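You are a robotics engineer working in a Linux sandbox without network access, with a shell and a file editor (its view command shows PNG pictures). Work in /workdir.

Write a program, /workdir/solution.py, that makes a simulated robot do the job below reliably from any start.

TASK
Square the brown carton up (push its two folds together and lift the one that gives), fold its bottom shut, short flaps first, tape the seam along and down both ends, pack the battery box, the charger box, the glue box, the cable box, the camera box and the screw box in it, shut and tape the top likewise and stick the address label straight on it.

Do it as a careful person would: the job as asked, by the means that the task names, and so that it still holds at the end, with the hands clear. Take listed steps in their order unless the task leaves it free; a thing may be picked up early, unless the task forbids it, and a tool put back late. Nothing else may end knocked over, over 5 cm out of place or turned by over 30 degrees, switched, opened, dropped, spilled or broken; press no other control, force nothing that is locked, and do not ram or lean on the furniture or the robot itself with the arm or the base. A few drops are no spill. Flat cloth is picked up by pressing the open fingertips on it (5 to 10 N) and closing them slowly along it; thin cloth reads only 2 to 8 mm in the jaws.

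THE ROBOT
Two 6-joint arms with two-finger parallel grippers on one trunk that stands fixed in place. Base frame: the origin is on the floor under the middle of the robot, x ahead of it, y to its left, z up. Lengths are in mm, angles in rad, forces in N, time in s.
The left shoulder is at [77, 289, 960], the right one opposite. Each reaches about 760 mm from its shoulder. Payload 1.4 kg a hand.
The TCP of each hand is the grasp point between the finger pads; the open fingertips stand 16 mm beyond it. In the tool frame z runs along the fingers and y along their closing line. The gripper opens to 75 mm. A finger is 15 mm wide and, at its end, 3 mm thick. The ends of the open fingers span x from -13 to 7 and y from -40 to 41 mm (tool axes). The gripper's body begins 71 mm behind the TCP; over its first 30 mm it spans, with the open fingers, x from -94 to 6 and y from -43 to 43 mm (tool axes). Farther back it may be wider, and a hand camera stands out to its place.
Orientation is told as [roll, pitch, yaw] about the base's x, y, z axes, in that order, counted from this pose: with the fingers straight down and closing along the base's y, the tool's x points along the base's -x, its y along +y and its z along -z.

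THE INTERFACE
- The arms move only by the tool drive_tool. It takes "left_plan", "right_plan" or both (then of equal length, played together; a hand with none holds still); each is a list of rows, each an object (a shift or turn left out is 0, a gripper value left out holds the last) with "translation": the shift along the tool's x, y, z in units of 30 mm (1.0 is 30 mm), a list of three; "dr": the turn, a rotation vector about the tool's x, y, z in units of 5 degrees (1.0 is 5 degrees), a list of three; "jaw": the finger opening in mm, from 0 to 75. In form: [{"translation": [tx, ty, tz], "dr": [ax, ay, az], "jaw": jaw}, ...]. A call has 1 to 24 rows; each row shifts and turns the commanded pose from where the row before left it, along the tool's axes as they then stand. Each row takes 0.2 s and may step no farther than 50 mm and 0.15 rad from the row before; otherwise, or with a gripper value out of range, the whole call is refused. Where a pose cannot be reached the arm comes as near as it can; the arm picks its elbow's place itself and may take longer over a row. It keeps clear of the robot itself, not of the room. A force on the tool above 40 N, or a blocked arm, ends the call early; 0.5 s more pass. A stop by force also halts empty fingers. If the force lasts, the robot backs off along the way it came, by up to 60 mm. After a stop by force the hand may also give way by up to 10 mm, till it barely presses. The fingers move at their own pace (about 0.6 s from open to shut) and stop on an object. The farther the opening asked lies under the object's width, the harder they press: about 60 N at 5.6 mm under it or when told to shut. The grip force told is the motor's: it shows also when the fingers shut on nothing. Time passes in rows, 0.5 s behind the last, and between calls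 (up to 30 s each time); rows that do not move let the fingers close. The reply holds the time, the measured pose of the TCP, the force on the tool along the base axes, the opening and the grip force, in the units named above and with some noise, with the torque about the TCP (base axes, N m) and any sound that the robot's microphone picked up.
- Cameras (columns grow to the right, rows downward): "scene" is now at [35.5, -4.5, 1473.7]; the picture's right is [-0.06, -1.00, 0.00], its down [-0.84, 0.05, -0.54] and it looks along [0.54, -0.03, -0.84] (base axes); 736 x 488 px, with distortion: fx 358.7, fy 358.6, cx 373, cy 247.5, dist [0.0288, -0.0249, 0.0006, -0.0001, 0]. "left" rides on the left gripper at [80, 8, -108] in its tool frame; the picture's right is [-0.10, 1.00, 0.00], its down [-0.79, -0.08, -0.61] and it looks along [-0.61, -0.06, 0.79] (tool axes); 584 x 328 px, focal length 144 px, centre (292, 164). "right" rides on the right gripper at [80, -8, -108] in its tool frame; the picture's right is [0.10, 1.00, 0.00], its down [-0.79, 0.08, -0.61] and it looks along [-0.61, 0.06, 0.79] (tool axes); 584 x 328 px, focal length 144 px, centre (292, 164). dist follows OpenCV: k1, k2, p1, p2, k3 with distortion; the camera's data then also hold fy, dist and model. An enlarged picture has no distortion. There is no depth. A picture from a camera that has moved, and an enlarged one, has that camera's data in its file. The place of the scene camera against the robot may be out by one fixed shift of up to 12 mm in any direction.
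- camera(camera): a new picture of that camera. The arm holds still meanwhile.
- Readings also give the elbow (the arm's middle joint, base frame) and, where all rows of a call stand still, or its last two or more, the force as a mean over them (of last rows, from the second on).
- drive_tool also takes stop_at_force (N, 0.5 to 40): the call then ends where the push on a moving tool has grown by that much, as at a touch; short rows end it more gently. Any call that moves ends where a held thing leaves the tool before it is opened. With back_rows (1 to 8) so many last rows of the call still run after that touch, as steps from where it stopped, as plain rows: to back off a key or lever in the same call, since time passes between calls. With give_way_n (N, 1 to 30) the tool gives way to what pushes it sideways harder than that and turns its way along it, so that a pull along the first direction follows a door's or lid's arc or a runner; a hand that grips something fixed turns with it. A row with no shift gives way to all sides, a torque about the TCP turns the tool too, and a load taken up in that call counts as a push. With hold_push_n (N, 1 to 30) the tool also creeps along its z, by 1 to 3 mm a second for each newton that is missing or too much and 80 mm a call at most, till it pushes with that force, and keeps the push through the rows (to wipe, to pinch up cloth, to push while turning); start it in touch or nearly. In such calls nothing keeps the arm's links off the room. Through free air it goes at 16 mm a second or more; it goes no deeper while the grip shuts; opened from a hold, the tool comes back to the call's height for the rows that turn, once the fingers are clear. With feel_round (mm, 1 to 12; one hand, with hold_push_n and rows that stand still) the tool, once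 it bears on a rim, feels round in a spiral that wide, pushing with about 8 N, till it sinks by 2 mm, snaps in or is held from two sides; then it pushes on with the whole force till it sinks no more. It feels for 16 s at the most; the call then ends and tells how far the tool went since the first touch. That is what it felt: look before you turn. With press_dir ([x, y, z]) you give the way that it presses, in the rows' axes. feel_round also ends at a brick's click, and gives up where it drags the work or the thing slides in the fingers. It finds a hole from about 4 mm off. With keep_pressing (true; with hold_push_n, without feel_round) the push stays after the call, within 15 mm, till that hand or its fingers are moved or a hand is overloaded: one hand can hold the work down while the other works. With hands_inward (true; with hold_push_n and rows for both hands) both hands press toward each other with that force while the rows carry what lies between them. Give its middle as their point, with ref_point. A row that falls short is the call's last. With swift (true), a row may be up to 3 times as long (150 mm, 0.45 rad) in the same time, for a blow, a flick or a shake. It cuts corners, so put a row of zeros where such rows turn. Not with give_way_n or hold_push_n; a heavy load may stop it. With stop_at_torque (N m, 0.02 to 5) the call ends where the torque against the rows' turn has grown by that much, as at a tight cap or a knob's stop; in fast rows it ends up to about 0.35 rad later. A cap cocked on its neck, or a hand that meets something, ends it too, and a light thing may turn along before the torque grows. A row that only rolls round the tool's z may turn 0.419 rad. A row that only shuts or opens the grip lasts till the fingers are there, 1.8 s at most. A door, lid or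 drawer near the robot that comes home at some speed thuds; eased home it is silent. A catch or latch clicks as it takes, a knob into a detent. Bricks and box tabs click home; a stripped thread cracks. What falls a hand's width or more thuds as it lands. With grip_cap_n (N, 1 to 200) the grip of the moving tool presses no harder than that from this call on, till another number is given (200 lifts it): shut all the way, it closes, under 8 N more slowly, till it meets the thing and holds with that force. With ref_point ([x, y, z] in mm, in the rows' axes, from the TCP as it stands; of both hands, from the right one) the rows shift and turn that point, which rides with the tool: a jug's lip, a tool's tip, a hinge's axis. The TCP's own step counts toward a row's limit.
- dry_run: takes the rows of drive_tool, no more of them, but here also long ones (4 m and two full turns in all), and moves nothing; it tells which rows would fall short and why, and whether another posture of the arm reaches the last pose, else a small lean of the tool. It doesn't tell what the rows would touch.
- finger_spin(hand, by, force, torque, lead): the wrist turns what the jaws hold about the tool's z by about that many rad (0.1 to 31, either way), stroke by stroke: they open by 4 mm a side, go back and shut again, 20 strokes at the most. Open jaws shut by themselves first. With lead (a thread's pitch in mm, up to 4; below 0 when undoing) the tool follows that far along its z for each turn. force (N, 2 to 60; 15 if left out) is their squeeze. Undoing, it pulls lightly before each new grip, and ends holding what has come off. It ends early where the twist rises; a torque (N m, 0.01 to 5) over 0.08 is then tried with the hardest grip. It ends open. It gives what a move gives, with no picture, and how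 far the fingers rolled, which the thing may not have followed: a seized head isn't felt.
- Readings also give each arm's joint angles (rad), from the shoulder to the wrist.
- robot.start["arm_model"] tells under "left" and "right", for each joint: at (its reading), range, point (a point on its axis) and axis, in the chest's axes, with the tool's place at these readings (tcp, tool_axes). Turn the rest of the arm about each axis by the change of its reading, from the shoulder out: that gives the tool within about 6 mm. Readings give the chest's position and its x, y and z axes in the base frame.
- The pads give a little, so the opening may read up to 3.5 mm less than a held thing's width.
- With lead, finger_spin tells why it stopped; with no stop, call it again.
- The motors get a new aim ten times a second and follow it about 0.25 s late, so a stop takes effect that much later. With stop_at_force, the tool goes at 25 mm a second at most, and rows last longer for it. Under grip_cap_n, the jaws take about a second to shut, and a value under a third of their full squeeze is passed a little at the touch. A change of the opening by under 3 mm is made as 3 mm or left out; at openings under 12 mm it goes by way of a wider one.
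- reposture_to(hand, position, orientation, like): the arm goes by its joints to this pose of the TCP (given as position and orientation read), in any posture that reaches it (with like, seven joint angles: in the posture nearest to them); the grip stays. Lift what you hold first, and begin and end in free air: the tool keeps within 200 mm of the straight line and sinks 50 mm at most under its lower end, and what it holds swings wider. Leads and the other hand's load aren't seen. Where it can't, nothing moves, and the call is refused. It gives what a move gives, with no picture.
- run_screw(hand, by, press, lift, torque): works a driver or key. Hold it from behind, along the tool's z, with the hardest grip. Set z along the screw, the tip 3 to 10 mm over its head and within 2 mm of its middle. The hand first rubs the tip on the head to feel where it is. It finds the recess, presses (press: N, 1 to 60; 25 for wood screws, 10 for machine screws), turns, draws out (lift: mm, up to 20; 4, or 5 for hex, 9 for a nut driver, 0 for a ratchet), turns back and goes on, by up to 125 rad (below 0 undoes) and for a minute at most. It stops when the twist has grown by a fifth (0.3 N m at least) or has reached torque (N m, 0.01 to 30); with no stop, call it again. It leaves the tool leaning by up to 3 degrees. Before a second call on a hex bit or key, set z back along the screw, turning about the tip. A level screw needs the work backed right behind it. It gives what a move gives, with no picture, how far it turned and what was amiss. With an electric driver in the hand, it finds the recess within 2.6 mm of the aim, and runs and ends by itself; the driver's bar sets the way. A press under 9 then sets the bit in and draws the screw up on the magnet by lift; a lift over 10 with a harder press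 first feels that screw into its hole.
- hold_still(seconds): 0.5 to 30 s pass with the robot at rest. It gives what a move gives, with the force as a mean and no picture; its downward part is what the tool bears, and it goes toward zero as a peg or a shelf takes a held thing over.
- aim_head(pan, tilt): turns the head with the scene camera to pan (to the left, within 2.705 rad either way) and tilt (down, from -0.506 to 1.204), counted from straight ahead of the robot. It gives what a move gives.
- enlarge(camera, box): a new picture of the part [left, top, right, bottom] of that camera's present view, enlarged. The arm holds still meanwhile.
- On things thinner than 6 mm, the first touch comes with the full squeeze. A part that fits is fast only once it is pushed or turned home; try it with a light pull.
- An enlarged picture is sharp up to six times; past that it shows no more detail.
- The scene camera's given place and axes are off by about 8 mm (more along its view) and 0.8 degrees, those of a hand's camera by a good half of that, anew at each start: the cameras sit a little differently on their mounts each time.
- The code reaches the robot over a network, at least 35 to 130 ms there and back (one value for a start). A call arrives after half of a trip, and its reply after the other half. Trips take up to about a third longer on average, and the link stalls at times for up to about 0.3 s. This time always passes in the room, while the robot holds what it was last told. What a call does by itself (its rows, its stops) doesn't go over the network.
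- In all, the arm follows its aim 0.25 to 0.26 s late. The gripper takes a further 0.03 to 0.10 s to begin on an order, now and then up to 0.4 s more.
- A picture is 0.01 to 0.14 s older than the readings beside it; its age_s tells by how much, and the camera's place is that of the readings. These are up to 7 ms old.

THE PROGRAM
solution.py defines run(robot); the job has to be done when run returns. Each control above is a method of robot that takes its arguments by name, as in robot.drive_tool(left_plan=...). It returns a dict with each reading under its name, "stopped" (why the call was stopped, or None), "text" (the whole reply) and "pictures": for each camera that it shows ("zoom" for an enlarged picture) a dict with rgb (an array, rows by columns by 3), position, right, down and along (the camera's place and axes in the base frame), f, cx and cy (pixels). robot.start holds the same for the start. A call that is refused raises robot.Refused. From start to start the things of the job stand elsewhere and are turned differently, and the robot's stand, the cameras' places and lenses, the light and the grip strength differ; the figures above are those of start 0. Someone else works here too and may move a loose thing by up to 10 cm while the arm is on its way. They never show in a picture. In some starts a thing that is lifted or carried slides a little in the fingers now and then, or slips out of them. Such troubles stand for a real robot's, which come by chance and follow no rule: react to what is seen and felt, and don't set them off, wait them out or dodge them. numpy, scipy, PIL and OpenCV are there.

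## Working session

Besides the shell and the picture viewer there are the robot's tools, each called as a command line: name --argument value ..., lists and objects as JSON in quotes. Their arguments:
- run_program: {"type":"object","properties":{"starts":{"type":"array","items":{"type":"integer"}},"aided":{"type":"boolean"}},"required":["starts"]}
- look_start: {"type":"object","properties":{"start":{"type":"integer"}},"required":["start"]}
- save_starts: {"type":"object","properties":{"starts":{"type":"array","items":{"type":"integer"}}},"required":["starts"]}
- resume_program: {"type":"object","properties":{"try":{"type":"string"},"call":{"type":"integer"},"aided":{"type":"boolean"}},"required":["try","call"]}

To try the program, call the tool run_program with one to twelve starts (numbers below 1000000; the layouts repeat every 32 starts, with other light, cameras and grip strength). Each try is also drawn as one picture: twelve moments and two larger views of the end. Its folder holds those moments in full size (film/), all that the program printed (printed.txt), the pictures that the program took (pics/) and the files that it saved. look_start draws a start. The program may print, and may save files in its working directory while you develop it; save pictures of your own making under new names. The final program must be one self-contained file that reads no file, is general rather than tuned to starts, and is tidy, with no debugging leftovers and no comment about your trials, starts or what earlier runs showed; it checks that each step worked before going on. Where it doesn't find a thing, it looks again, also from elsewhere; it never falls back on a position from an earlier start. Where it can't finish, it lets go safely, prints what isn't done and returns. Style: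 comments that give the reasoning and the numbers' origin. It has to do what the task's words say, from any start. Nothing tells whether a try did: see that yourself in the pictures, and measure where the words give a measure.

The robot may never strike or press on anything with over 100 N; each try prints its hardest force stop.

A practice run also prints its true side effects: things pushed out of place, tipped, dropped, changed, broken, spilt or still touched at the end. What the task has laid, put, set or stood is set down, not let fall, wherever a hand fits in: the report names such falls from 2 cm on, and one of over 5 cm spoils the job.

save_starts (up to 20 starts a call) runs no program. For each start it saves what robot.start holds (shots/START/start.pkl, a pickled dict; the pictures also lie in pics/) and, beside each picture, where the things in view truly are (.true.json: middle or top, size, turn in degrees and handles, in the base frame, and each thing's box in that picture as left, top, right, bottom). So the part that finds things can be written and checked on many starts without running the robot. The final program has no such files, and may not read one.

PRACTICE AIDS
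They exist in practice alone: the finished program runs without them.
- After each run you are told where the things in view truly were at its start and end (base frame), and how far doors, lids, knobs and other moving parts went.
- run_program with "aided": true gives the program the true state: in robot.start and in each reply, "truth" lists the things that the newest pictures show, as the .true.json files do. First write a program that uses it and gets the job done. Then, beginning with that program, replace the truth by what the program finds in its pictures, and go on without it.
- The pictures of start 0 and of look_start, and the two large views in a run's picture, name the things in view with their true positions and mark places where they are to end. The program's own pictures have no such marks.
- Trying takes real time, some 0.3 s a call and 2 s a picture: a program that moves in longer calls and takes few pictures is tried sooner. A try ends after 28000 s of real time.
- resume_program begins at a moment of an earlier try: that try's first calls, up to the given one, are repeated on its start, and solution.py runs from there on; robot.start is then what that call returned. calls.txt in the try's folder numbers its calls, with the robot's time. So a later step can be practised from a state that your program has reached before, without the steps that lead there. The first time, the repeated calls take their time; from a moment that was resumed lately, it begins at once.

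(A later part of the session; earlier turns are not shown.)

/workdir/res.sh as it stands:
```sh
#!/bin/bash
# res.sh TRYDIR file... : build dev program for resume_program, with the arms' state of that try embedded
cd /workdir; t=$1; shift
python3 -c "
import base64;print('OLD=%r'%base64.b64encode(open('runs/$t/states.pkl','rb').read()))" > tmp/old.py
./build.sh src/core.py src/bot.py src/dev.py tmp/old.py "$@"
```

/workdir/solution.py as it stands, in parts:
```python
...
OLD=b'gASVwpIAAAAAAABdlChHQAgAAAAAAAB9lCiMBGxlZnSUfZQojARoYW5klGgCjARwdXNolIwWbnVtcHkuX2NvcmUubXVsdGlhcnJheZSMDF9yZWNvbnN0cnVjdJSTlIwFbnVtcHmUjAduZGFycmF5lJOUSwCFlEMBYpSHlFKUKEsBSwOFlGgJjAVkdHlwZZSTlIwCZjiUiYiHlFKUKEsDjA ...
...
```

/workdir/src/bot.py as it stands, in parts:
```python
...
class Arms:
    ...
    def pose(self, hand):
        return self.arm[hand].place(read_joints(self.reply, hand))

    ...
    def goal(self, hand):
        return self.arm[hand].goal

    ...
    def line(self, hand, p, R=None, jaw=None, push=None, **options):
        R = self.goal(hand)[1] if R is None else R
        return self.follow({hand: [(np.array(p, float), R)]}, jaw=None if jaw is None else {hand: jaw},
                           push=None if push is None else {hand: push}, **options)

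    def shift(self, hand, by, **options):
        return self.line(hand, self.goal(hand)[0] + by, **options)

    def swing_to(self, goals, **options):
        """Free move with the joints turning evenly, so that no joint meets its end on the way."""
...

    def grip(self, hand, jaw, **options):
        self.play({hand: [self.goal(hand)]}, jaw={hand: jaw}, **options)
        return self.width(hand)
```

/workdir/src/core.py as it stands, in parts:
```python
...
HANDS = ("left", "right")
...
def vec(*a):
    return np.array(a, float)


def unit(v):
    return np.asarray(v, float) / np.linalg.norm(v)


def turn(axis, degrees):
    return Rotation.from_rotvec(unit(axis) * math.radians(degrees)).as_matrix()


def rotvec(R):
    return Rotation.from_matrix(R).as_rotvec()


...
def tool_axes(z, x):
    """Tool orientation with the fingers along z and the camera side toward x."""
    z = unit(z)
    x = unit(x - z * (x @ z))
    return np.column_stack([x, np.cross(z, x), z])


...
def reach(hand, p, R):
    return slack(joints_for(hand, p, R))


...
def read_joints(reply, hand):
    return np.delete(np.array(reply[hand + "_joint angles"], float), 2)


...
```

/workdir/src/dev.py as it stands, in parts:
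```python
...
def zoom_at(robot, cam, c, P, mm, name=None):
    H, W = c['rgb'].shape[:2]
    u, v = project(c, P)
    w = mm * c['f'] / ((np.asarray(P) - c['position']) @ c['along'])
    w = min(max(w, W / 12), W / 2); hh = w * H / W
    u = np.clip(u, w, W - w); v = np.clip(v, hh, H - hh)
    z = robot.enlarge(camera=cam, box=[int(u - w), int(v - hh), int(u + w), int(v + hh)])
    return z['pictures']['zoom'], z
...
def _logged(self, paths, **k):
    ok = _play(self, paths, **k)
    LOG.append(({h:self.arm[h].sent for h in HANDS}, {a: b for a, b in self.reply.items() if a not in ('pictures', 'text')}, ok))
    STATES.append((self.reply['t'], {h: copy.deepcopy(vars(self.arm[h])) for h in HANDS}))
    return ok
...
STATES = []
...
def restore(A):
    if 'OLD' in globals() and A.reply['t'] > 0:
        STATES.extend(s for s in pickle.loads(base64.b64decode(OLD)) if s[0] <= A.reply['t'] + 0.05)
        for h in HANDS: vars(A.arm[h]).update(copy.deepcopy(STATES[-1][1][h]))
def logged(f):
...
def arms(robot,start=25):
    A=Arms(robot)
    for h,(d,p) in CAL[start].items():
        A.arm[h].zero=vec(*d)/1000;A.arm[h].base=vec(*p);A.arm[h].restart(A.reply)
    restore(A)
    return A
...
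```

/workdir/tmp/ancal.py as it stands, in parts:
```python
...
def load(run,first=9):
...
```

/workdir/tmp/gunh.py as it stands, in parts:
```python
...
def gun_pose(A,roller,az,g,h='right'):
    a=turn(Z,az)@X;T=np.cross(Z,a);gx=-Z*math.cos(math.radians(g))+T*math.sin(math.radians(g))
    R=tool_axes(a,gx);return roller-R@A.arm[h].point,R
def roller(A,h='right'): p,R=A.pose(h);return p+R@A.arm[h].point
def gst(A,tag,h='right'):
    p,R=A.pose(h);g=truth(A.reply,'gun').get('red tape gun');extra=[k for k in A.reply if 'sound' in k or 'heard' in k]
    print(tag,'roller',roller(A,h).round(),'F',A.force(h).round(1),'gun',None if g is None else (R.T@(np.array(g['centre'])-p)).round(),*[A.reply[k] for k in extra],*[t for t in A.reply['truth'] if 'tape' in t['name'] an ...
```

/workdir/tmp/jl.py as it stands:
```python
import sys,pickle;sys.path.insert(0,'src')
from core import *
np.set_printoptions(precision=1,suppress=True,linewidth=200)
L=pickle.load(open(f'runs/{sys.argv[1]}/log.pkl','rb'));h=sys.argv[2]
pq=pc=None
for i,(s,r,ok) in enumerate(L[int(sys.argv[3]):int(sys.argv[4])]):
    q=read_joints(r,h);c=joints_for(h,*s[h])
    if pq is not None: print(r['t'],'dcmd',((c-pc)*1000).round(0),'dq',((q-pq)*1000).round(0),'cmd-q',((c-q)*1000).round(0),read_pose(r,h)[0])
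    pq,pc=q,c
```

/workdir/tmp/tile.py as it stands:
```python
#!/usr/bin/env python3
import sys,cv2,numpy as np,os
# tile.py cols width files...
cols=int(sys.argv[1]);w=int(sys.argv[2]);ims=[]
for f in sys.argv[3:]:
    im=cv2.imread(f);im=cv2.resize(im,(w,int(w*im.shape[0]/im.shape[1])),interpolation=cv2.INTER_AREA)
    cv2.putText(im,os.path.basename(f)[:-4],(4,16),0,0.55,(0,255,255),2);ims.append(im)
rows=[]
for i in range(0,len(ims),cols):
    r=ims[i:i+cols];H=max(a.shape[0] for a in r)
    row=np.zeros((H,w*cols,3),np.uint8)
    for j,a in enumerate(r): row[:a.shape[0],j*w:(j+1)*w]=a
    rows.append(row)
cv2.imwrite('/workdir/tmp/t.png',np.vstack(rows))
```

resume_program --try "019_start25" --call 18 --aided true

```text
start 25: the program ran to its end; ended at 76 s after 39 calls; force stops 0; side effects: order carton front bottom is still touched; order gun is still touched; picture: runs/025_start25/film.png
truly, at the start (base frame, mm): battery box middle [387.0, 116.0, 749.0], turned -144.0 degrees; brown carton inside top [445.0, -105.0, 828.0], turned -90.0 degrees; charger box middle [601.0, 267.0, 757.0], turned 140.0 degrees; glue box middle [444.0, 211.0, 753.0], turned -178.0 degrees; cable box middle [515.0, 85.0, 752.0], turned -2.0 degrees; camera box middle [432.0, 336.0, 751.0], turned -15.0 degrees; screw box middle [550.0, 158.0, 750.0], turned -67.0 degrees; address label middle [665.0, 150.0, 815.0], turned -90.0 degrees; brown carton left bottom flap middle [400.0, -70.0, 749.0], turned to 0.0 degrees (shut 90.0, open 0.0); brown carton front bottom flap middle [396.0, -105.0, 742.0], turned to 0.0 degrees (shut 90.0, open 0.0); brown carton left wall middle [490.0, -70.0, 749.0], turned to 2.0 degrees (shut 90.0, open 0.0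); brown carton back bottom flap middle [396.0, -275.0, 752.0], turned to 0.0 degrees (shut 90.0, open 0.0); brown carton back wall middle [490.0, -275.0, 752.0], turned to 178.0 degrees (shut 90.0, open 0.0); brown carton left top flap middle [580.0, -70.0, 749.0], turned to 0.0 degrees (shut 90.0, open 0.0); brown carton front top flap middle [584.0, -105.0, 742.0], turned to 0.0 degrees (shut 90.0, open 0.0); brown carton back top flap middle [584.0, -275.0, 752.0], turned to 0.0 degrees (shut 90.0, open 0.0)
truly, at the end (base frame, mm): brown carton inside top [454.0, -109.0, 829.0], turned -90.0 degrees; charger box middle [601.0, 267.0, 757.0], turned 140.0 degrees; glue box middle [444.0, 211.0, 753.0], turned -178.0 degrees; cable box middle [515.0, 85.0, 752.0], turned -2.0 degrees; camera box middle [432.0, 336.0, 751.0], turned -15.0 degrees; screw box middle [550.0, 158.0, 750.0], turned -67.0 degrees; address label middle [665.0, 150.0, 815.0], turned -90.0 degrees; brown carton front bottom flap middle [404.0, -109.0, 742.0], turned to -0.1 degrees (shut 90.0, open 0.0); brown carton left bottom flap middle [408.0, -74.0, 749.0], turned to -0.7 degrees (shut 90.0, open 0.0); red tape gun middle [588.0, -256.0, 907.0], turned -88.0 degrees; brown carton left wall middle [498.0, -74.0, 749.0], turned to 2.0 degrees (shut 90.0, open 0.0); brown carton back bottom flap middle [404.0, -279.0, 752.0], turned to 0.0 degrees (shut 90.0, open 0.0); brown carton back top flap middle [592.0, -279.0, 751.0], turned to 0.4 degrees (shut 90.0, open 0.0); brown carton back wall middle [498.0, -279.0, 752.0], turned to 178.0 degrees (shut 90.0, open 0.0); brown carton front top flap middle [592.0, -109.0, 742.0], turned to 0.0 degrees (shut 90.0, open 0.0); brown carton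 left top flap middle [588.0, -74.0, 749.0], turned to 0.0 degrees (shut 90.0, open 0.0)
truly, parts that move: brown carton left bottom flap turns from 90 (shut) to 0 (open) degrees: 0 at the start, -0.7 to 0 on the way, -0.7 at the end; brown carton front bottom flap turns from 90 (shut) to 0 (open) degrees: 0 at the start, -0.1 to 0 on the way, -0.1 at the end; brown carton left wall turns from 90 (shut) to 0 (open) degrees: 2 at the start, 2 to 2 on the way, 2 at the end; brown carton back bottom flap turns from 90 (shut) to 0 (open) degrees: 0 at the start, 0 to 0 on the way, 0 at the end; brown carton back wall turns from 90 (shut) to 0 (open) degrees: 178 at the start, 178 to 178 on the way, 178 at the end; brown carton left top flap turns from 90 (shut) to 0 (open) degrees: 0 at the start, 0 to 0 on the way, 0 at the end; brown carton front top flap turns from 90 (shut) to 0 (open) degrees: 0 at the start, 0 to 0 on the way, 0 at the end; brown carton back top flap turns from 90 (shut) to 0 (open) degrees: 0 at the start, 0 to 0.4 on the way, 0.4 at the end
held roller [ 552. -453.  869.] F [-0.5 -0.  -0.1] gun [ 52. -20.   3.]
up roller [ 593. -380.  855.] F [-1.   0.3  0.6] gun [ 51. -23.   2.]
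over roller [ 589. -381.  792.] F [ 1.1 -0.4 -0.9] gun [ 48. -25.   3.]
touch roller [ 590. -380.  769.] F [ 2.3 -0.9 -1.9] gun [ 48. -24.   4.]
press roller [ 577. -379.  752.] F [ 1.2 -0.4 -5.9] gun [ 46. -25.   4.]
15 roller [ 576. -368.  753.] F [ 0.7  0.2 -5.2] gun [ 49. -26.   4.]
30 roller [ 576. -353.  752.] F [ 0.4  0.2 -5.1] gun [ 48. -27.   4.]
45 roller [ 576. -339.  752.] F [ 0.3  0.3 -5. ] gun [ 47. -26.   5.]
60 roller [ 576. -324.  752.] F [ 0.7  0.  -5.4] gun [ 48. -27.   4.]
75 roller [ 576. -310.  752.] F [ 0.5  0.2 -5. ] gun [ 47. -26.   4.]
90 roller [ 576. -294.  753.] F [ 1.  -0.  -5.3] gun [ 48. -26.   4.]
gles: [0.326, 0.541, 0.0, 2.218, -1.164, 1.908, -0.604]
right_elbow: [208.1, -249.8, 1186.2]
right joints allow a turn about the tool's z of: [2.618, -1.396]
chest position: [-0.3, 0.1, 960.1]
chest axes: [[1.0, 0.0, 0.0003], [0.0, 1.0, -0.0001], [-0.0003, 0.0001, 1.0]]
head pan, tilt: [0.12, 0.979]
```

```bash
cd /workdir; ls runs/025_start25/pics | tr '\n' ' '; tail -14 runs/025_start25/calls.txt | tr '\n' ';'; python3 tmp/tile.py 2 736 runs/025_start25/pics/*zoom.png
```

```text
026_scene.json 026_scene.png 057_scene.json 057_scene.png 059_zoom.json 059_zoom.png 070_zoom.json 070_zoom.png 44 61.4 s drive_tool;45 62.9 s drive_tool;46 63.0 s camera;47 64.4 s drive_tool;48 64.4 s enlarge;49 66.1 s drive_tool;50 67.5 s drive_tool;51 68.9 s drive_tool;52 70.2 s drive_tool;53 71.6 s drive_tool;54 73.0 s drive_tool;55 74.4 s drive_tool;56 75.8 s drive_tool;57 75.9 s enlarge;
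```

View /workdir/tmp/t.png

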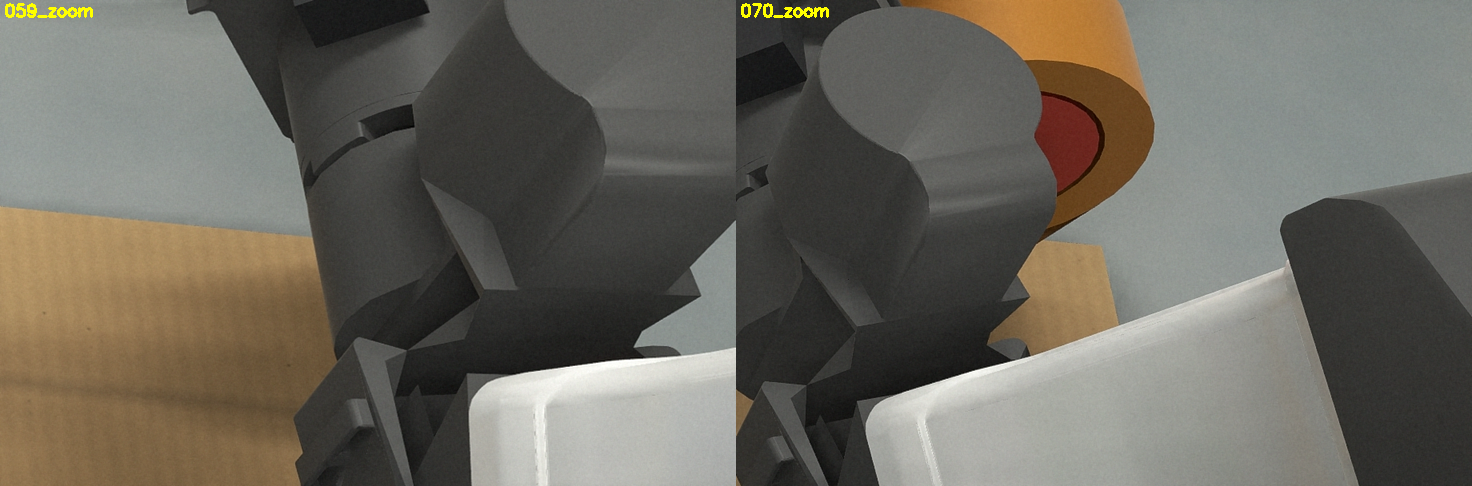

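```bash
cd /workdir; cat >> tmp/gunh.py <<'E'
def hand_zoom(A,h,P,mm):
    c=A.robot.camera(camera=h)['pictures'][h];z,r=zoom_at(A.robot,h,c,P,mm);return z
E
cat > tmp/e9.py <<'E'
@logged
def run(robot):
    A=arms(robot)
    A.line('left',A.goal('left')[0]+vec(-15,0,40),push=0*Z,rows=4)
    R=tool_axes(vec(.8,-.5,-.3),vec(.5,.8,0.1));print(A.reach('left',vec(440,-200,805),R))
    A.swing_to({'left':(vec(440,-200,805),R)},jaw={'left':75})
    az=0;T=turn(Z,az)@Y;S=vec(590,-380,766)
    G=lambda s,h=0,g=-35:gun_pose(A,S+T*s+h*Z,az,g)
    hand_zoom(A,'left',vec(585,-330,770),110)
    A.line('right',*G(90,15),push=0*Z,step=4);gst(A,'lift')
    A.line('right',*G(120,50),step=4);gst(A,'lift')
    hand_zoom(A,'left',vec(585,-310,790),130)
E
./res.sh 025_start25 tmp/gunh.py tmp/e9.py; python3 -c "
exec(open('src/core.py').read())
print(reach('left',vec(440,-200,805),tool_axes(vec(.8,-.5,-.3),vec(.5,.8,0.1))),reach('left',vec(440,-200,805),tool_axes(vec(.8,-.5,-.3),vec(-.5,-.8,0.1))))"
```

```text
0.574195958641017 0.261415332225601
```

resume_program --try "025_start25" --call 57 --aided true

```text
start 25: the program ran to its end; ended at 84 s after 8 calls; force stops 0; side effects: order gun is still touched; picture: runs/026_start25/film.png
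truly, at the start (base frame, mm): battery box middle [387.0, 116.0, 749.0], turned -144.0 degrees; brown carton inside top [445.0, -105.0, 828.0], turned -90.0 degrees; charger box middle [601.0, 267.0, 757.0], turned 140.0 degrees; glue box middle [444.0, 211.0, 753.0], turned -178.0 degrees; cable box middle [515.0, 85.0, 752.0], turned -2.0 degrees; camera box middle [432.0, 336.0, 751.0], turned -15.0 degrees; screw box middle [550.0, 158.0, 750.0], turned -67.0 degrees; address label middle [665.0, 150.0, 815.0], turned -90.0 degrees; brown carton left bottom flap middle [400.0, -70.0, 749.0], turned to 0.0 degrees (shut 90.0, open 0.0); brown carton front bottom flap middle [396.0, -105.0, 742.0], turned to 0.0 degrees (shut 90.0, open 0.0); brown carton left wall middle [490.0, -70.0, 749.0], turned to 2.0 degrees (shut 90.0, open 0.0); brown carton back bottom flap middle [396.0, -275.0, 752.0], turned to 0.0 degrees (shut 90.0, open 0.0); brown carton back wall middle [490.0, -275.0, 752.0], turned to 178.0 degrees (shut 90.0, open 0.0); brown carton left top flap middle [580.0, -70.0, 749.0], turned to 0.0 degrees (shut 90.0, open 0.0); brown carton front top flap middle [584.0, -105.0, 742.0], turned to 0.0 degrees (shut 90.0, open 0.0); brown carton back top flap middle [584.0, -275.0, 752.0], turned to 0.0 degrees (shut 90.0, open 0.0)
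truly, at the end (base frame, mm): battery box middle [387.0, 116.0, 749.0], turned -144.0 degrees; brown carton inside top [456.0, -110.0, 829.0], turned -90.0 degrees; charger box middle [601.0, 267.0, 757.0], turned 140.0 degrees; glue box middle [444.0, 211.0, 753.0], turned -178.0 degrees; cable box middle [515.0, 85.0, 752.0], turned -2.0 degrees; camera box middle [432.0, 336.0, 751.0], turned -15.0 degrees; screw box middle [550.0, 158.0, 750.0], turned -67.0 degrees; address label middle [665.0, 150.0, 815.0], turned -90.0 degrees; red tape gun middle [593.0, -211.0, 958.0], turned -84.0 degrees; brown carton back bottom flap middle [406.0, -279.0, 751.0], turned to 0.5 degrees (shut 90.0, open 0.0); brown carton back wall middle [500.0, -280.0, 752.0], turned to 178.0 degrees (shut 90.0, open 0.0); brown carton front bottom flap middle [407.0, -109.0, 742.0], turned to -0.0 degrees (shut 90.0, open 0.0); brown carton left bottom flap middle [411.0, -74.0, 749.0], turned to -0.5 degrees (shut 90.0, open 0.0); brown carton left wall middle [501.0, -75.0, 749.0], turned to 2.0 degrees (shut 90.0, open 0.0); brown carton back top flap middle [594.0, -280.0, 751.0], turned to 0.3 degrees (shut 90.0, open 0.0); brown carton front top flap middle [594.0, -110.0, 742.0], turned to 0.0 degrees (shut 90.0, open 0.0)
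truly, parts that move: brown carton left bottom flap turns from 90 (shut) to 0 (open) degrees: 0 at the start, -0.7 to 0 on the way, -0.5 at the end; brown carton front bottom flap turns from 90 (shut) to 0 (open) degrees: 0 at the start, -0.1 to 0 on the way, -0 at the end; brown carton left wall turns from 90 (shut) to 0 (open) degrees: 2 at the start, 2 to 2 on the way, 2 at the end; brown carton back bottom flap turns from 90 (shut) to 0 (open) degrees: 0 at the start, 0 to 0.5 on the way, 0.5 at the end; brown carton back wall turns from 90 (shut) to 0 (open) degrees: 178 at the start, 178 to 178 on the way, 178 at the end; brown carton left top flap turns from 90 (shut) to 0 (open) degrees: 0 at the start, 0 to 0 on the way, 0 at the end; brown carton front top flap turns from 90 (shut) to 0 (open) degrees: 0 at the start, 0 to 0 on the way, 0 at the end; brown carton back top flap turns from 90 (shut) to 0 (open) degrees: 0 at the start, 0 to 0.5 on the way, 0.3 at the end
0.5881786868780225
lift roller [ 588. -276.  779.] F [ 8.9 -4.3 -7. ] gun [ 58. -24.   4.]
lift roller [ 590. -245.  813.] F [ 7.6 -3.7 -6.1] gun [ 59. -23.   3.]
```

```bash
cd /workdir; python3 tmp/tile.py 2 736 $(ls runs/026_start25/pics/*.png | tail -4)
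```

```text
(no output)
```

View /workdir/tmp/t.png

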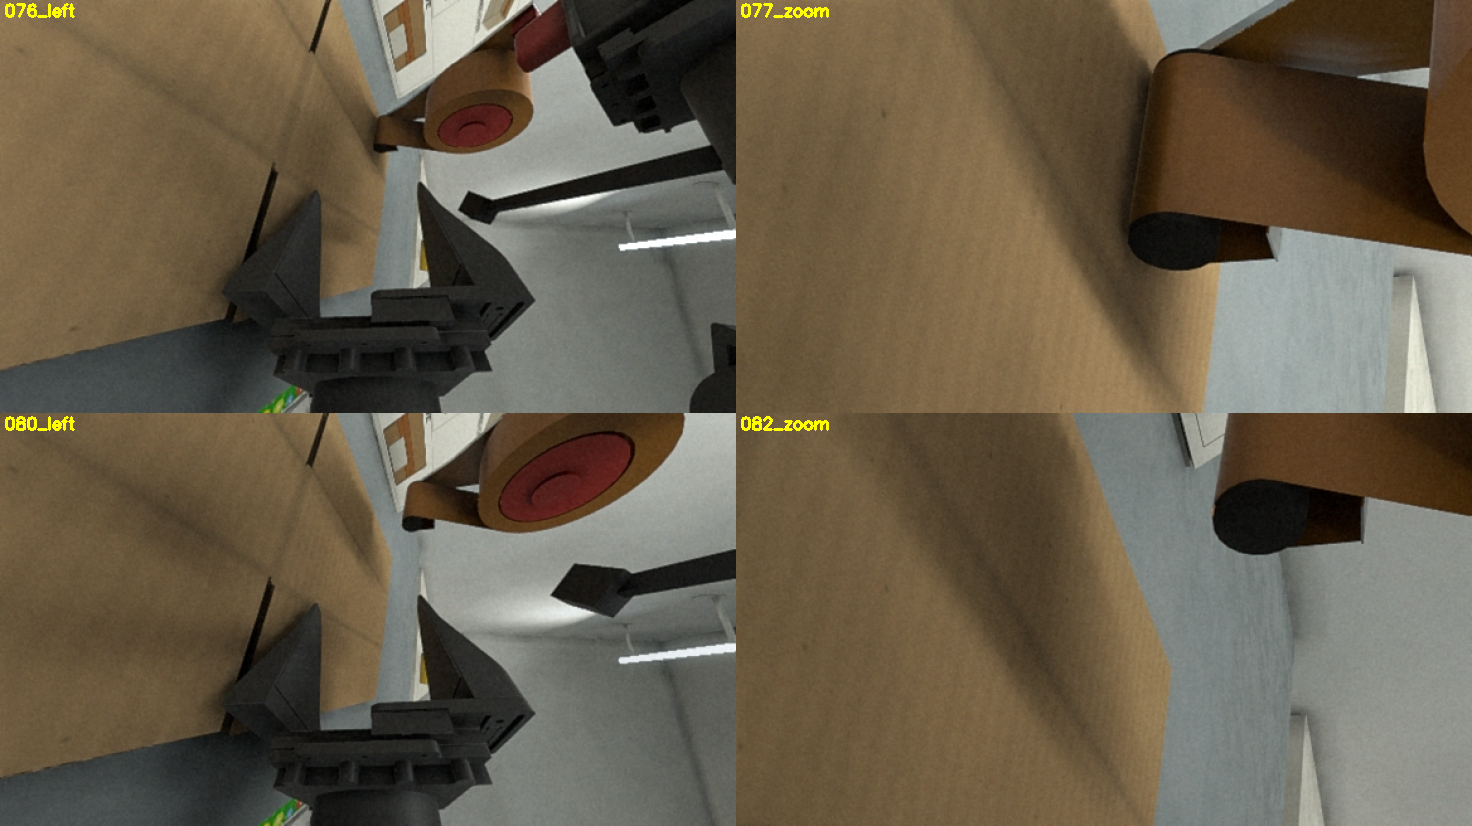

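```bash
cd /workdir; python3 tmp/jl.py 025_start25 right 24 36 | tail -10; python3 tmp/jl.py 026_start25 right 0 14; python3 - <<'E'
import pickle
L=pickle.load(open('runs/026_start25/log.pkl','rb'))
for s,r,ok in L: print(ok,r['right_contact_force'],r['right_moment'],[(k,v) for k,v in r.items() if 'reach' in k or 'sound' in k or 'near' in k])
S=pickle.load(open('runs/026_start25/states.pkl','rb'))
print(S[-1][1]['right'])
E
```

```text
66.1 dcmd [   0.   86.   16. -100.    0.   -0.] dq [  2.  80.  14. -99.   3.  -1.] cmd-q [   1.   -7.  -16. -114.    1.  -40.] [ 585.6 -293.7  958. ]
67.5 dcmd [ -0.  38.  28. 142.   2.  66.] dq [-2. 14.  9. 28. -2. 12.] cmd-q [ 3. 17.  4. -0.  6. 14.] [ 582.8 -294.6  941.3]
68.9 dcmd [ 41.   3. -25.  12.  41.  -0.] dq [37.  0. -9. 12. 44. -2.] cmd-q [  8.  20. -12.  -0.   3.  16.] [ 582.2 -282.3  940.7]
70.2 dcmd [41.  5. -9. 13. 41. -0.] dq [42.  9. -9.  0. 40. -2.] cmd-q [  7.  16. -12.  13.   4.  18.] [ 582.6 -267.   940.3]
71.6 dcmd [ 40.   6. -12.   4.  41.  -0.] dq [40.  7. -8.  1. 40.  0.] cmd-q [  7.  15. -17.  16.   5.  18.] [ 581.9 -252.1  939.9]
73.0 dcmd [ 40.   8. -15.   6.  40.  -0.] dq [ 42.   7. -16.   9.  40.   0.] cmd-q [  5.  16. -16.  13.   4.  18.] [ 581.9 -236.5  939.9]
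74.4 dcmd [ 39.   9. -18.   7.  39.  -0.] dq [ 38.  10. -19.  11.  41.   2.] cmd-q [  6.  15. -14.   9.   3.  16.] [ 582.1 -221.9  939.5]
75.8 dcmd [ 38.  11. -20.   8.  38.  -0.] dq [ 40.   9. -25.  19.  40.   0.] cmd-q [  4.  17. -10.  -2.   1.  15.] [ 582.2 -206.5  939.2]
78.8 dcmd [0. 0. 0. 0. 0. 0.] dq [0. 0. 0. 0. 0. 0.] cmd-q [-33.   8.  12.  -6. -37.  19.] [ 583.  -206.4  942.3]
80.8 dcmd [ 38. -98. -55. -57.  35. -65.] dq [ 40. -35. -27.  16.  29.  -7.] cmd-q [-35. -55. -16. -79. -31. -40.] [ 583.6 -188.8  966. ]
83.8 dcmd [ 74. -74. -80. 157.  73.   0.] dq [ 73. -61. -87. 141.  74.  -4.] cmd-q [-34. -69.  -9. -63. -32. -36.] [ 584.2 -157.9 1000.5]
True [-2.2, -3.0, 0.8] [-0.2, 0.01, 0.05] []
True [-2.4, -1.1, 1.9] [-0.16, 0.08, 0.01] []
True [0.6, -0.3, -6.1] [0.3, 0.03, 0.06] []
True [-0.7, -1.6, -5.9] [0.33, -0.02, 0.01] []
{'hand': 'right', 'push': array([0., 0., 0.]), 'load': (4.4, array([ 75., -18.,   0.])), 'point': array([196.5,  32.5,   0. ]), 'zero': array([-0.01 ,  0.003,  0.006,  0.021, -0.012, -0.001]), 'base': array([ 5. ,  4.1, -0.4]), 'sent': (array([ 587.48451494, -173.08175145, 1054.91273202]), array([[ 0.12845465,  0.09716417,  0.98694403],
       [-0.55214768,  0.83368379, -0.01021158],
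       [-0.82379145, -0.54362713,  0.16073953]])), 'q': array([ 0.39946876,  0.41357644,  2.12460162, -0.99738174,  1.97226508,
       -0.60986524]), 'goal': (array([ 590.        , -173.9146717 ,  995.60461088]), array([[-1.04244332e-18,  1.48876335e-18,  1.00000000e+00],
       [-5.73576436e-01,  8.19152044e-01,  1.81744447e-18],
       [-8.19152044e-01, -5.73576436e-01,  1.82894098e-32]])), 'drag': array([ 1., -1., -1.,  1.,  1., -1.]), 'trim': array([[0., 0., 0., 0., 0., 0.],
       [0., 0., 0., 0., 0., 0.]])}
```

```bash
cd /workdir; python3 - <<'E'
d=open('src/dev.py').read()
d=d.replace("STATES.append((self.reply['t'], {h: copy.deepcopy(vars(self.arm[h])) for h in HANDS}))","STATES.append((self.reply['t'], {h: copy.deepcopy(vars(self.arm[h])) for h in HANDS}, np.r_[read_joints(self.reply,'left'),read_joints(self.reply,'right')]))")
d=d.replace("""        STATES.extend(s for s in pickle.loads(base64.b64decode(OLD)) if s[0] <= A.reply['t'] + 0.05)
""","""        old = pickle.loads(base64.b64decode(OLD)); q = np.r_[read_joints(A.reply,'left'),read_joints(A.reply,'right')]
        i = int(np.argmin([abs(s[0] - A.reply['t']) * (.01 if s[0] < A.reply['t'] + .4 else 1) + (np.abs(s[2] - q).max() * 10 if len(s) > 2 else 0) for s in old]))
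        STATES.extend(old[:i + 1]); print('restored', old[i][0], A.reply['t'])
""")
open('src/dev.py','w').write(d)
s=open('src/bot.py').read()
s=s.replace('''    def grip(self''','''    def spot(self, hand, pose=None):
        """Where the working point (fingertip, roller) is, now or at the given pose."""
        p, R = pose or self.pose(hand)
        return p + R @ self.arm[hand].point

    def press(self, hand, push, tries=4, most=25.0):
        """Bear on something with this force: the goal follows the working point till the two agree.
        Gives how far the goal has moved along the push."""
        along, moved = unit(push), 0.0
        self.line(hand, self.goal(hand)[0], push=push, rows=3)
        for _ in range(tries):
            gap = float((self.spot(hand) - self.spot(hand, self.goal(hand))) @ along)
            gap = min(gap, most - moved)
            if abs(gap) < 1.5:
                break
            moved += gap
            self.shift(hand, gap * along, step=8)
        return moved

    def grip(self''')
open('src/bot.py','w').write(s)
E
cat > tmp/e9.py <<'E'
@logged
def run(robot):
    A=arms(robot)
    az=0;T=turn(Z,az)@Y;S=vec(520,-380,750)
    G=lambda s,h=0,g=-35:gun_pose(A,S+T*s+h*Z,az,g)
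    A.line('right',*G(90,40),push=0*Z);A.line('right',*G(20,40))
    A.line('left',A.goal('left')[0]+vec(-15,0,40),push=0*Z,rows=4)
    R=tool_axes(vec(.7,-.65,-.3),vec(.6,.7,0.1))
    A.swing_to({'left':(vec(400,-220,805),R)},jaw={'left':75})
    A.line('right',*G(20,0),step=5);gst(A,'down')
    for F in (4,8,14):
        print(A.press('right',-F*Z));gst(A,F);print(np.degrees(rotvec(A.pose('right')[1]@A.goal('right')[1].T)))
        hand_zoom(A,'left',roller(A)+vec(0,-10,10),70)
        for i in range(2): A.shift('right',15*T,step=4);gst(A,'go')
    hand_zoom(A,'left',roller(A)+vec(0,-30,10),100)
    A.shift('right',40*Z,push=0*Z,step=4);gst(A,'lift')
    hand_zoom(A,'left',roller(A)+vec(0,-30,-20),100)
E
./res.sh 025_start25 tmp/gunh.py tmp/e9.py; python3 -c "
exec(open('src/core.py').read())
print(reach('left',vec(400,-220,805),tool_axes(vec(.7,-.65,-.3),vec(.6,.7,0.1))))
g=-35;gx=-Z*math.cos(math.radians(g))+Y*math.sin(math.radians(g));R=tool_axes(X,gx)
print([reach('right',vec(520,y,745)-R@vec(196.5,32.5,0),R) for y in (-360,-270)])"
```

```text
0.5269224427391148
[0.08121988365034438, 0.1479331480979238]
```

resume_program --try "025_start25" --call 57 --aided true

```text
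start 25: the program ran to its end; ended at 99 s after 26 calls; force stops 0; side effects: order gun is still touched; picture: runs/027_start25/film.png
truly, at the start (base frame, mm): battery box middle [387.0, 116.0, 749.0], turned -144.0 degrees; brown carton inside top [445.0, -105.0, 828.0], turned -90.0 degrees; charger box middle [601.0, 267.0, 757.0], turned 140.0 degrees; glue box middle [444.0, 211.0, 753.0], turned -178.0 degrees; cable box middle [515.0, 85.0, 752.0], turned -2.0 degrees; camera box middle [432.0, 336.0, 751.0], turned -15.0 degrees; screw box middle [550.0, 158.0, 750.0], turned -67.0 degrees; address label middle [665.0, 150.0, 815.0], turned -90.0 degrees; brown carton left bottom flap middle [400.0, -70.0, 749.0], turned to 0.0 degrees (shut 90.0, open 0.0); brown carton front bottom flap middle [396.0, -105.0, 742.0], turned to 0.0 degrees (shut 90.0, open 0.0); brown carton left wall middle [490.0, -70.0, 749.0], turned to 2.0 degrees (shut 90.0, open 0.0); brown carton back bottom flap middle [396.0, -275.0, 752.0], turned to 0.0 degrees (shut 90.0, open 0.0); brown carton back wall middle [490.0, -275.0, 752.0], turned to 178.0 degrees (shut 90.0, open 0.0); brown carton left top flap middle [580.0, -70.0, 749.0], turned to 0.0 degrees (shut 90.0, open 0.0); brown carton front top flap middle [584.0, -105.0, 742.0], turned to 0.0 degrees (shut 90.0, open 0.0); brown carton back top flap middle [584.0, -275.0, 752.0], turned to 0.0 degrees (shut 90.0, open 0.0)
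truly, at the end (base frame, mm): brown carton middle [530.0, -114.0, 742.0], turned -87.0 degrees; battery box middle [387.0, 116.0, 749.0], turned -144.0 degrees; brown carton inside top [486.0, -117.0, 828.0], turned -87.0 degrees; charger box middle [601.0, 267.0, 757.0], turned 140.0 degrees; glue box middle [444.0, 211.0, 753.0], turned -178.0 degrees; cable box middle [515.0, 85.0, 752.0], turned -2.0 degrees; camera box middle [432.0, 336.0, 751.0], turned -15.0 degrees; screw box middle [550.0, 158.0, 750.0], turned -67.0 degrees; address label middle [665.0, 150.0, 815.0], turned -90.0 degrees; red tape gun middle [519.0, -285.0, 938.0], turned -85.0 degrees; brown carton back bottom flap middle [446.0, -289.0, 751.0], turned to 0.1 degrees (shut 90.0, open 0.0); brown carton front bottom flap middle [437.0, -120.0, 742.0], turned to 0.0 degrees (shut 90.0, open 0.0); brown carton left bottom flap middle [439.0, -84.0, 749.0], turned to -0.7 degrees (shut 90.0, open 0.0); brown carton back wall middle [540.0, -284.0, 752.0], turned to 178.0 degrees (shut 90.0, open 0.0); brown carton left wall middle [528.0, -79.0, 749.0], turned to 2.0 degrees (shut 90.0, open 0.0); brown carton back top flap middle [634.0, -279.0, 751.0], turned to 0.4 degrees (shut 90.0, open 0.0)
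truly, parts that move: brown carton left bottom flap turns from 90 (shut) to 0 (open) degrees: 0 at the start, -0.7 to 0 on the way, -0.7 at the end; brown carton front bottom flap turns from 90 (shut) to 0 (open) degrees: 0 at the start, -0.1 to 0 on the way, 0 at the end; brown carton left wall turns from 90 (shut) to 0 (open) degrees: 2 at the start, 2 to 2 on the way, 2 at the end; brown carton back bottom flap turns from 90 (shut) to 0 (open) degrees: 0 at the start, 0 to 0.1 on the way, 0.1 at the end; brown carton back wall turns from 90 (shut) to 0 (open) degrees: 178 at the start, 178 to 178 on the way, 178 at the end; brown carton left top flap turns from 90 (shut) to 0 (open) degrees: 0 at the start, 0 to 0 on the way, 0 at the end; brown carton front top flap turns from 90 (shut) to 0 (open) degrees: 0 at the start, 0 to 0 on the way, 0 at the end; brown carton back top flap turns from 90 (shut) to 0 (open) degrees: 0 at the start, 0 to 0.4 on the way, 0.4 at the end
restored 75.8 75.4
down roller [ 521. -363.  756.] F [ 1.4 -0.6 -2.6] gun [ 56. -24.   5.]
-3.412689154725399
4 roller [ 521. -362.  755.] F [ 0.2 -0.  -4.7] gun [ 55. -25.   5.]
[-0.79 -0.44  0.16]
go roller [ 517. -352.  754.] F [ 0.1  0.6 -4.2] gun [ 56. -27.   5.]
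go roller [ 517. -336.  754.] F [ 1.   0.1 -5.1] gun [ 56. -27.   4.]
0.0
8 roller [ 515. -335.  753.] F [  2.3  -0.6 -10. ] gun [ 55. -28.   6.]
[-1.18  0.51 -0.69]
   cut short: {'right': 'row 3 (row 3: the arm would meet the other arm; short by 4.0 mm and 0.0 rad)'}
go roller [ 515. -334.  753.] F [-2.4  2.  -6.3] gun [ 55. -28.   6.]
go roller [ 518. -322.  757.] F [-1.   0.6 -0. ] gun [ 57. -25.   4.]
   cut short: {'right': 'row 1 (row 1: the arm would meet the other arm; short by 30.0 mm and 0.105 rad)'}
0.0
14 roller [ 517. -321.  756.] F [-1.   0.6 -1.2] gun [ 57. -26.   5.]
[0. 0. 0.]
   cut short: {'right': 'row 1 (row 1: the arm would meet the other arm; short by 5.0 mm and 0.017 rad)'}
go roller [ 517. -321.  756.] F [-1.9  1.   0.4] gun [ 57. -26.   5.]
   cut short: {'right': 'row 1 (row 1: the arm would meet the other arm; short by 5.0 mm and 0.017 rad)'}
go roller [ 517. -321.  756.] F [-2.   1.1  0.5] gun [ 57. -26.   5.]
lift roller [ 514. -322.  792.] F [-0.8  0.3  0.7] gun [ 58. -26.   4.]
```

```bash
cd /workdir; python3 tmp/tile.py 3 520 $(ls runs/027_start25/pics/*zoom.png | tail -5)
```

```text
(no output)
```

View /workdir/tmp/t.png

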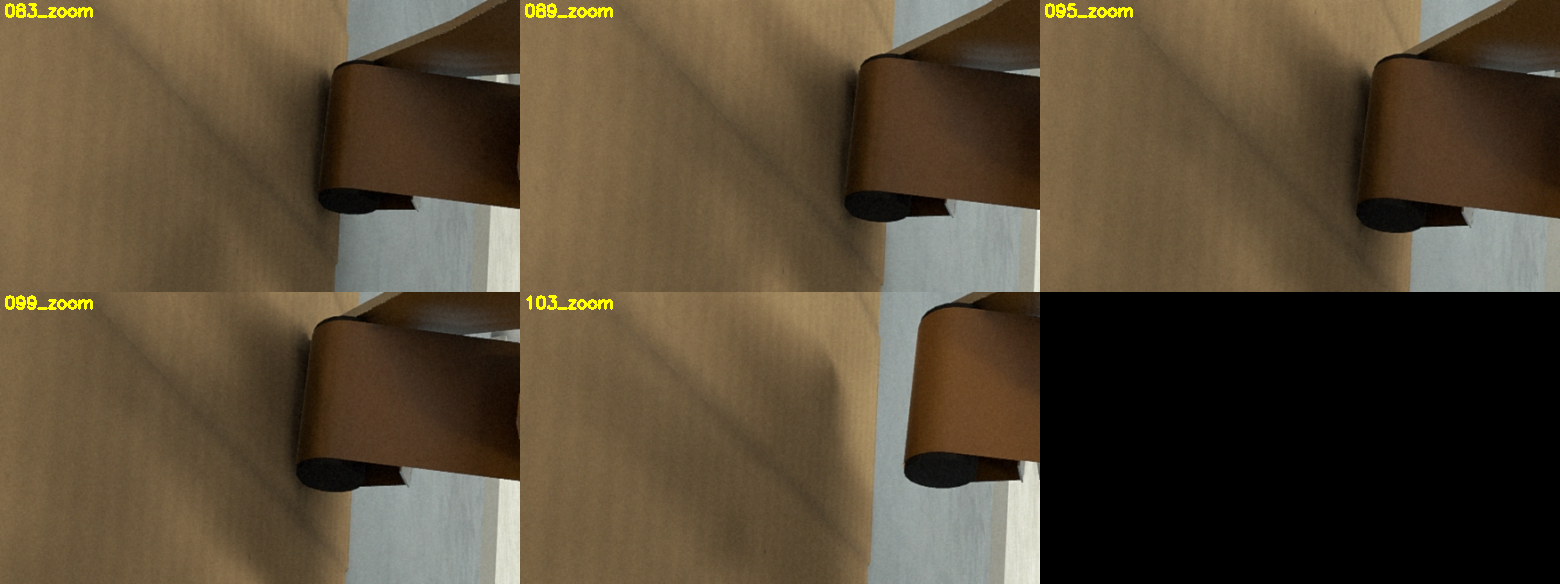

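```bash
cd /workdir; cat > tmp/e9.py <<'E'
@logged
def run(robot):
    A=arms(robot)
    az=0;T=turn(Z,az)@Y;S=vec(530,-380,756)
    G=lambda s,h=0,g=-35:gun_pose(A,S+T*s+h*Z,az,g)
    for g,F,s0,s1 in ((-35,18,10,50),(0,10,10,50),(30,10,10,50),(-60,10,10,40),(-20,10,60,10)):
        A.line('right',*G(s0,35,g));A.line('right',*G(s0,0,g),step=5)
        A.press('right',-F*Z,most=12);gst(A,(g,F));A.reply=robot.hold_still(seconds=1)
        for i in range(2): A.shift('right',(s1-s0)/2*T,step=4);gst(A,'go')
        A.shift('right',30*Z,push=0*Z,step=4);gst(A,'lift')
        hand_zoom(A,'left',roller(A)+vec(0,-20,-10),110)
E
./res.sh 025_start25 tmp/gunh.py tmp/e9.py; python3 -c "
exec(open('src/core.py').read())
for g in (-60,-35,0,30):
  gx=-Z*math.cos(math.radians(g))+Y*math.sin(math.radians(g));R=tool_axes(X,gx)
  print([reach('right',vec(530,y,750)-R@vec(196.5,32.5,0),R) for y in (-370,-320)])"
```

```text
[-0.09037375703064843, -0.017899009039467728]
[0.1249766637155525, 0.1493718870848899]
[0.2708656040628239, 0.2489975942066458]
[0.20013612174453632, 0.1275661346424477]
```

```bash
cd /workdir; sed -i 's/(-60,10,10,40)/(-48,10,20,50)/' tmp/e9.py; ./res.sh 025_start25 tmp/gunh.py tmp/e9.py
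```

```text
(no output)
```

resume_program --try "025_start25" --call 48 --aided true

```text
start 25: the program ran to its end; ended at 127 s after 47 calls; force stops 0; side effects: order gun is still touched; picture: runs/028_start25/film.png
truly, at the start (base frame, mm): battery box middle [387.0, 116.0, 749.0], turned -144.0 degrees; brown carton inside top [445.0, -105.0, 828.0], turned -90.0 degrees; charger box middle [601.0, 267.0, 757.0], turned 140.0 degrees; glue box middle [444.0, 211.0, 753.0], turned -178.0 degrees; cable box middle [515.0, 85.0, 752.0], turned -2.0 degrees; camera box middle [432.0, 336.0, 751.0], turned -15.0 degrees; screw box middle [550.0, 158.0, 750.0], turned -67.0 degrees; address label middle [665.0, 150.0, 815.0], turned -90.0 degrees; brown carton left bottom flap middle [400.0, -70.0, 749.0], turned to 0.0 degrees (shut 90.0, open 0.0); brown carton front bottom flap middle [396.0, -105.0, 742.0], turned to 0.0 degrees (shut 90.0, open 0.0); brown carton left wall middle [490.0, -70.0, 749.0], turned to 2.0 degrees (shut 90.0, open 0.0); brown carton back bottom flap middle [396.0, -275.0, 752.0], turned to 0.0 degrees (shut 90.0, open 0.0); brown carton back wall middle [490.0, -275.0, 752.0], turned to 178.0 degrees (shut 90.0, open 0.0); brown carton left top flap middle [580.0, -70.0, 749.0], turned to 0.0 degrees (shut 90.0, open 0.0); brown carton front top flap middle [584.0, -105.0, 742.0], turned to 0.0 degrees (shut 90.0, open 0.0); brown carton back top flap middle [584.0, -275.0, 752.0], turned to 0.0 degrees (shut 90.0, open 0.0)
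truly, at the end (base frame, mm): brown carton inside top [454.0, -109.0, 829.0], turned -90.0 degrees; charger box middle [601.0, 267.0, 757.0], turned 140.0 degrees; glue box middle [444.0, 211.0, 753.0], turned -178.0 degrees; cable box middle [515.0, 85.0, 752.0], turned -2.0 degrees; camera box middle [432.0, 336.0, 751.0], turned -15.0 degrees; screw box middle [550.0, 158.0, 750.0], turned -67.0 degrees; address label middle [665.0, 150.0, 815.0], turned -90.0 degrees; brown carton front bottom flap middle [405.0, -109.0, 742.0], turned to -0.1 degrees (shut 90.0, open 0.0); brown carton left bottom flap middle [409.0, -74.0, 749.0], turned to -0.6 degrees (shut 90.0, open 0.0); red tape gun middle [531.0, -367.0, 931.0], turned -88.0 degrees; brown carton left wall middle [499.0, -74.0, 749.0], turned to 2.0 degrees (shut 90.0, open 0.0); brown carton back bottom flap middle [404.0, -279.0, 752.0], turned to 0.0 degrees (shut 90.0, open 0.0); brown carton back wall middle [498.0, -279.0, 752.0], turned to 178.0 degrees (shut 90.0, open 0.0); brown carton back top flap middle [592.0, -280.0, 752.0], turned to 0.0 degrees (shut 90.0, open 0.0); brown carton left top flap middle [589.0, -75.0, 749.0], turned to 0.0 degrees (shut 90.0, open 0.0); brown carton front top flap middle [593.0, -110.0, 742.0], turned to 0.0 degrees (shut 90.0, open 0.0)
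truly, parts that move: brown carton left bottom flap turns from 90 (shut) to 0 (open) degrees: 0 at the start, -0.7 to 0 on the way, -0.6 at the end; brown carton front bottom flap turns from 90 (shut) to 0 (open) degrees: 0 at the start, -0.1 to 0 on the way, -0.1 at the end; brown carton left wall turns from 90 (shut) to 0 (open) degrees: 2 at the start, 2 to 2 on the way, 2 at the end; brown carton back bottom flap turns from 90 (shut) to 0 (open) degrees: 0 at the start, 0 to 0 on the way, 0 at the end; brown carton back wall turns from 90 (shut) to 0 (open) degrees: 178 at the start, 178 to 178 on the way, 178 at the end; brown carton left top flap turns from 90 (shut) to 0 (open) degrees: 0 at the start, 0 to 0 on the way, 0 at the end; brown carton front top flap turns from 90 (shut) to 0 (open) degrees: 0 at the start, 0 to 0 on the way, 0 at the end; brown carton back top flap turns from 90 (shut) to 0 (open) degrees: 0 at the start, 0 to 0 on the way, 0 at the end
restored 64.4 64.4
   cut short: stopped in row 6 (right hand): the arm was blocked; the commanded pose is now the measured one
(-35, 18) roller [ 520. -374.  746.] F [-0.3 -0.1 -4. ] gun [ 46. -24.   2.]
go roller [ 522. -353.  749.] F [-0.  -0.1 -0.3] gun [ 49. -25.   2.]
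go roller [ 522. -330.  749.] F [ 2.2 -1.3 -2.1] gun [ 49. -26.   2.]
lift roller [ 515. -330.  768.] F [ 0.8 -0.7  0.1] gun [ 50. -24.   1.]
(0, 10) roller [ 529. -368.  751.] F [  0.1  -0.1 -10.3] gun [ 43. -22.   4.]
go roller [ 532. -356.  752.] F [-0.4  0.5 -9.9] gun [ 44. -24.   3.]
go roller [ 533. -337.  753.] F [-2.1  0.4 -8.5] gun [ 44. -25.   3.]
lift roller [ 529. -326.  777.] F [-4.5 -0.8  4.1] gun [ 50. -25.   0.]
(30, 10) roller [ 530. -368.  757.] F [ -0.2  -0.1 -10.6] gun [ 46. -19.   5.]
go roller [ 534. -356.  758.] F [  1.2   1.2 -11.8] gun [ 46. -20.   4.]
go roller [ 537. -339.  758.] F [  0.5   1.1 -11.4] gun [ 45. -20.   4.]
lift roller [ 530. -327.  781.] F [-2.1 -1.1  1.2] gun [ 48. -23.   2.]
   cut short: {'right': 'row 4 (row 4: the arm would meet the other arm; short by 7.0 mm and 0.017 rad)'}
   cut short: {'right': 'row 1 (row 1: the arm would meet the other arm; short by 23.0 mm and 0.105 rad)'}
(-48, 10) roller [ 525. -355.  768.] F [ 0.4 -0.6  0.2] gun [ 50. -25.   1.]
   cut short: {'right': 'row 1 (row 1: the arm would meet the other arm; short by 6.0 mm and 0.017 rad)'}
go roller [ 525. -355.  768.] F [ 0.2 -0.4  0.3] gun [ 49. -25.   1.]
   cut short: {'right': 'row 1 (row 1: the arm would meet the other arm; short by 6.0 mm and 0.017 rad)'}
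go roller [ 525. -355.  768.] F [ 0.2 -0.4  0.3] gun [ 49. -25.   1.]
lift roller [ 522. -354.  790.] F [-1.   0.5  1.5] gun [ 49. -23.   1.]
(-20, 10) roller [ 530. -315.  749.] F [  0.8  -0.5 -10.6] gun [ 44. -25.   3.]
go roller [ 531. -335.  749.] F [  0.9  -1.  -10.9] gun [ 43. -23.   2.]
go roller [ 529. -360.  747.] F [  0.7  -1.  -10.7] gun [ 42. -23.   2.]
lift roller [ 528. -363.  774.] F [-1.8 -0.2  1.9] gun [ 49. -21.   2.]
```

```bash
cd /workdir; python3 tmp/tile.py 3 520 $(ls runs/028_start25/pics/*zoom.png | tail -5)
```

```text
(no output)
```

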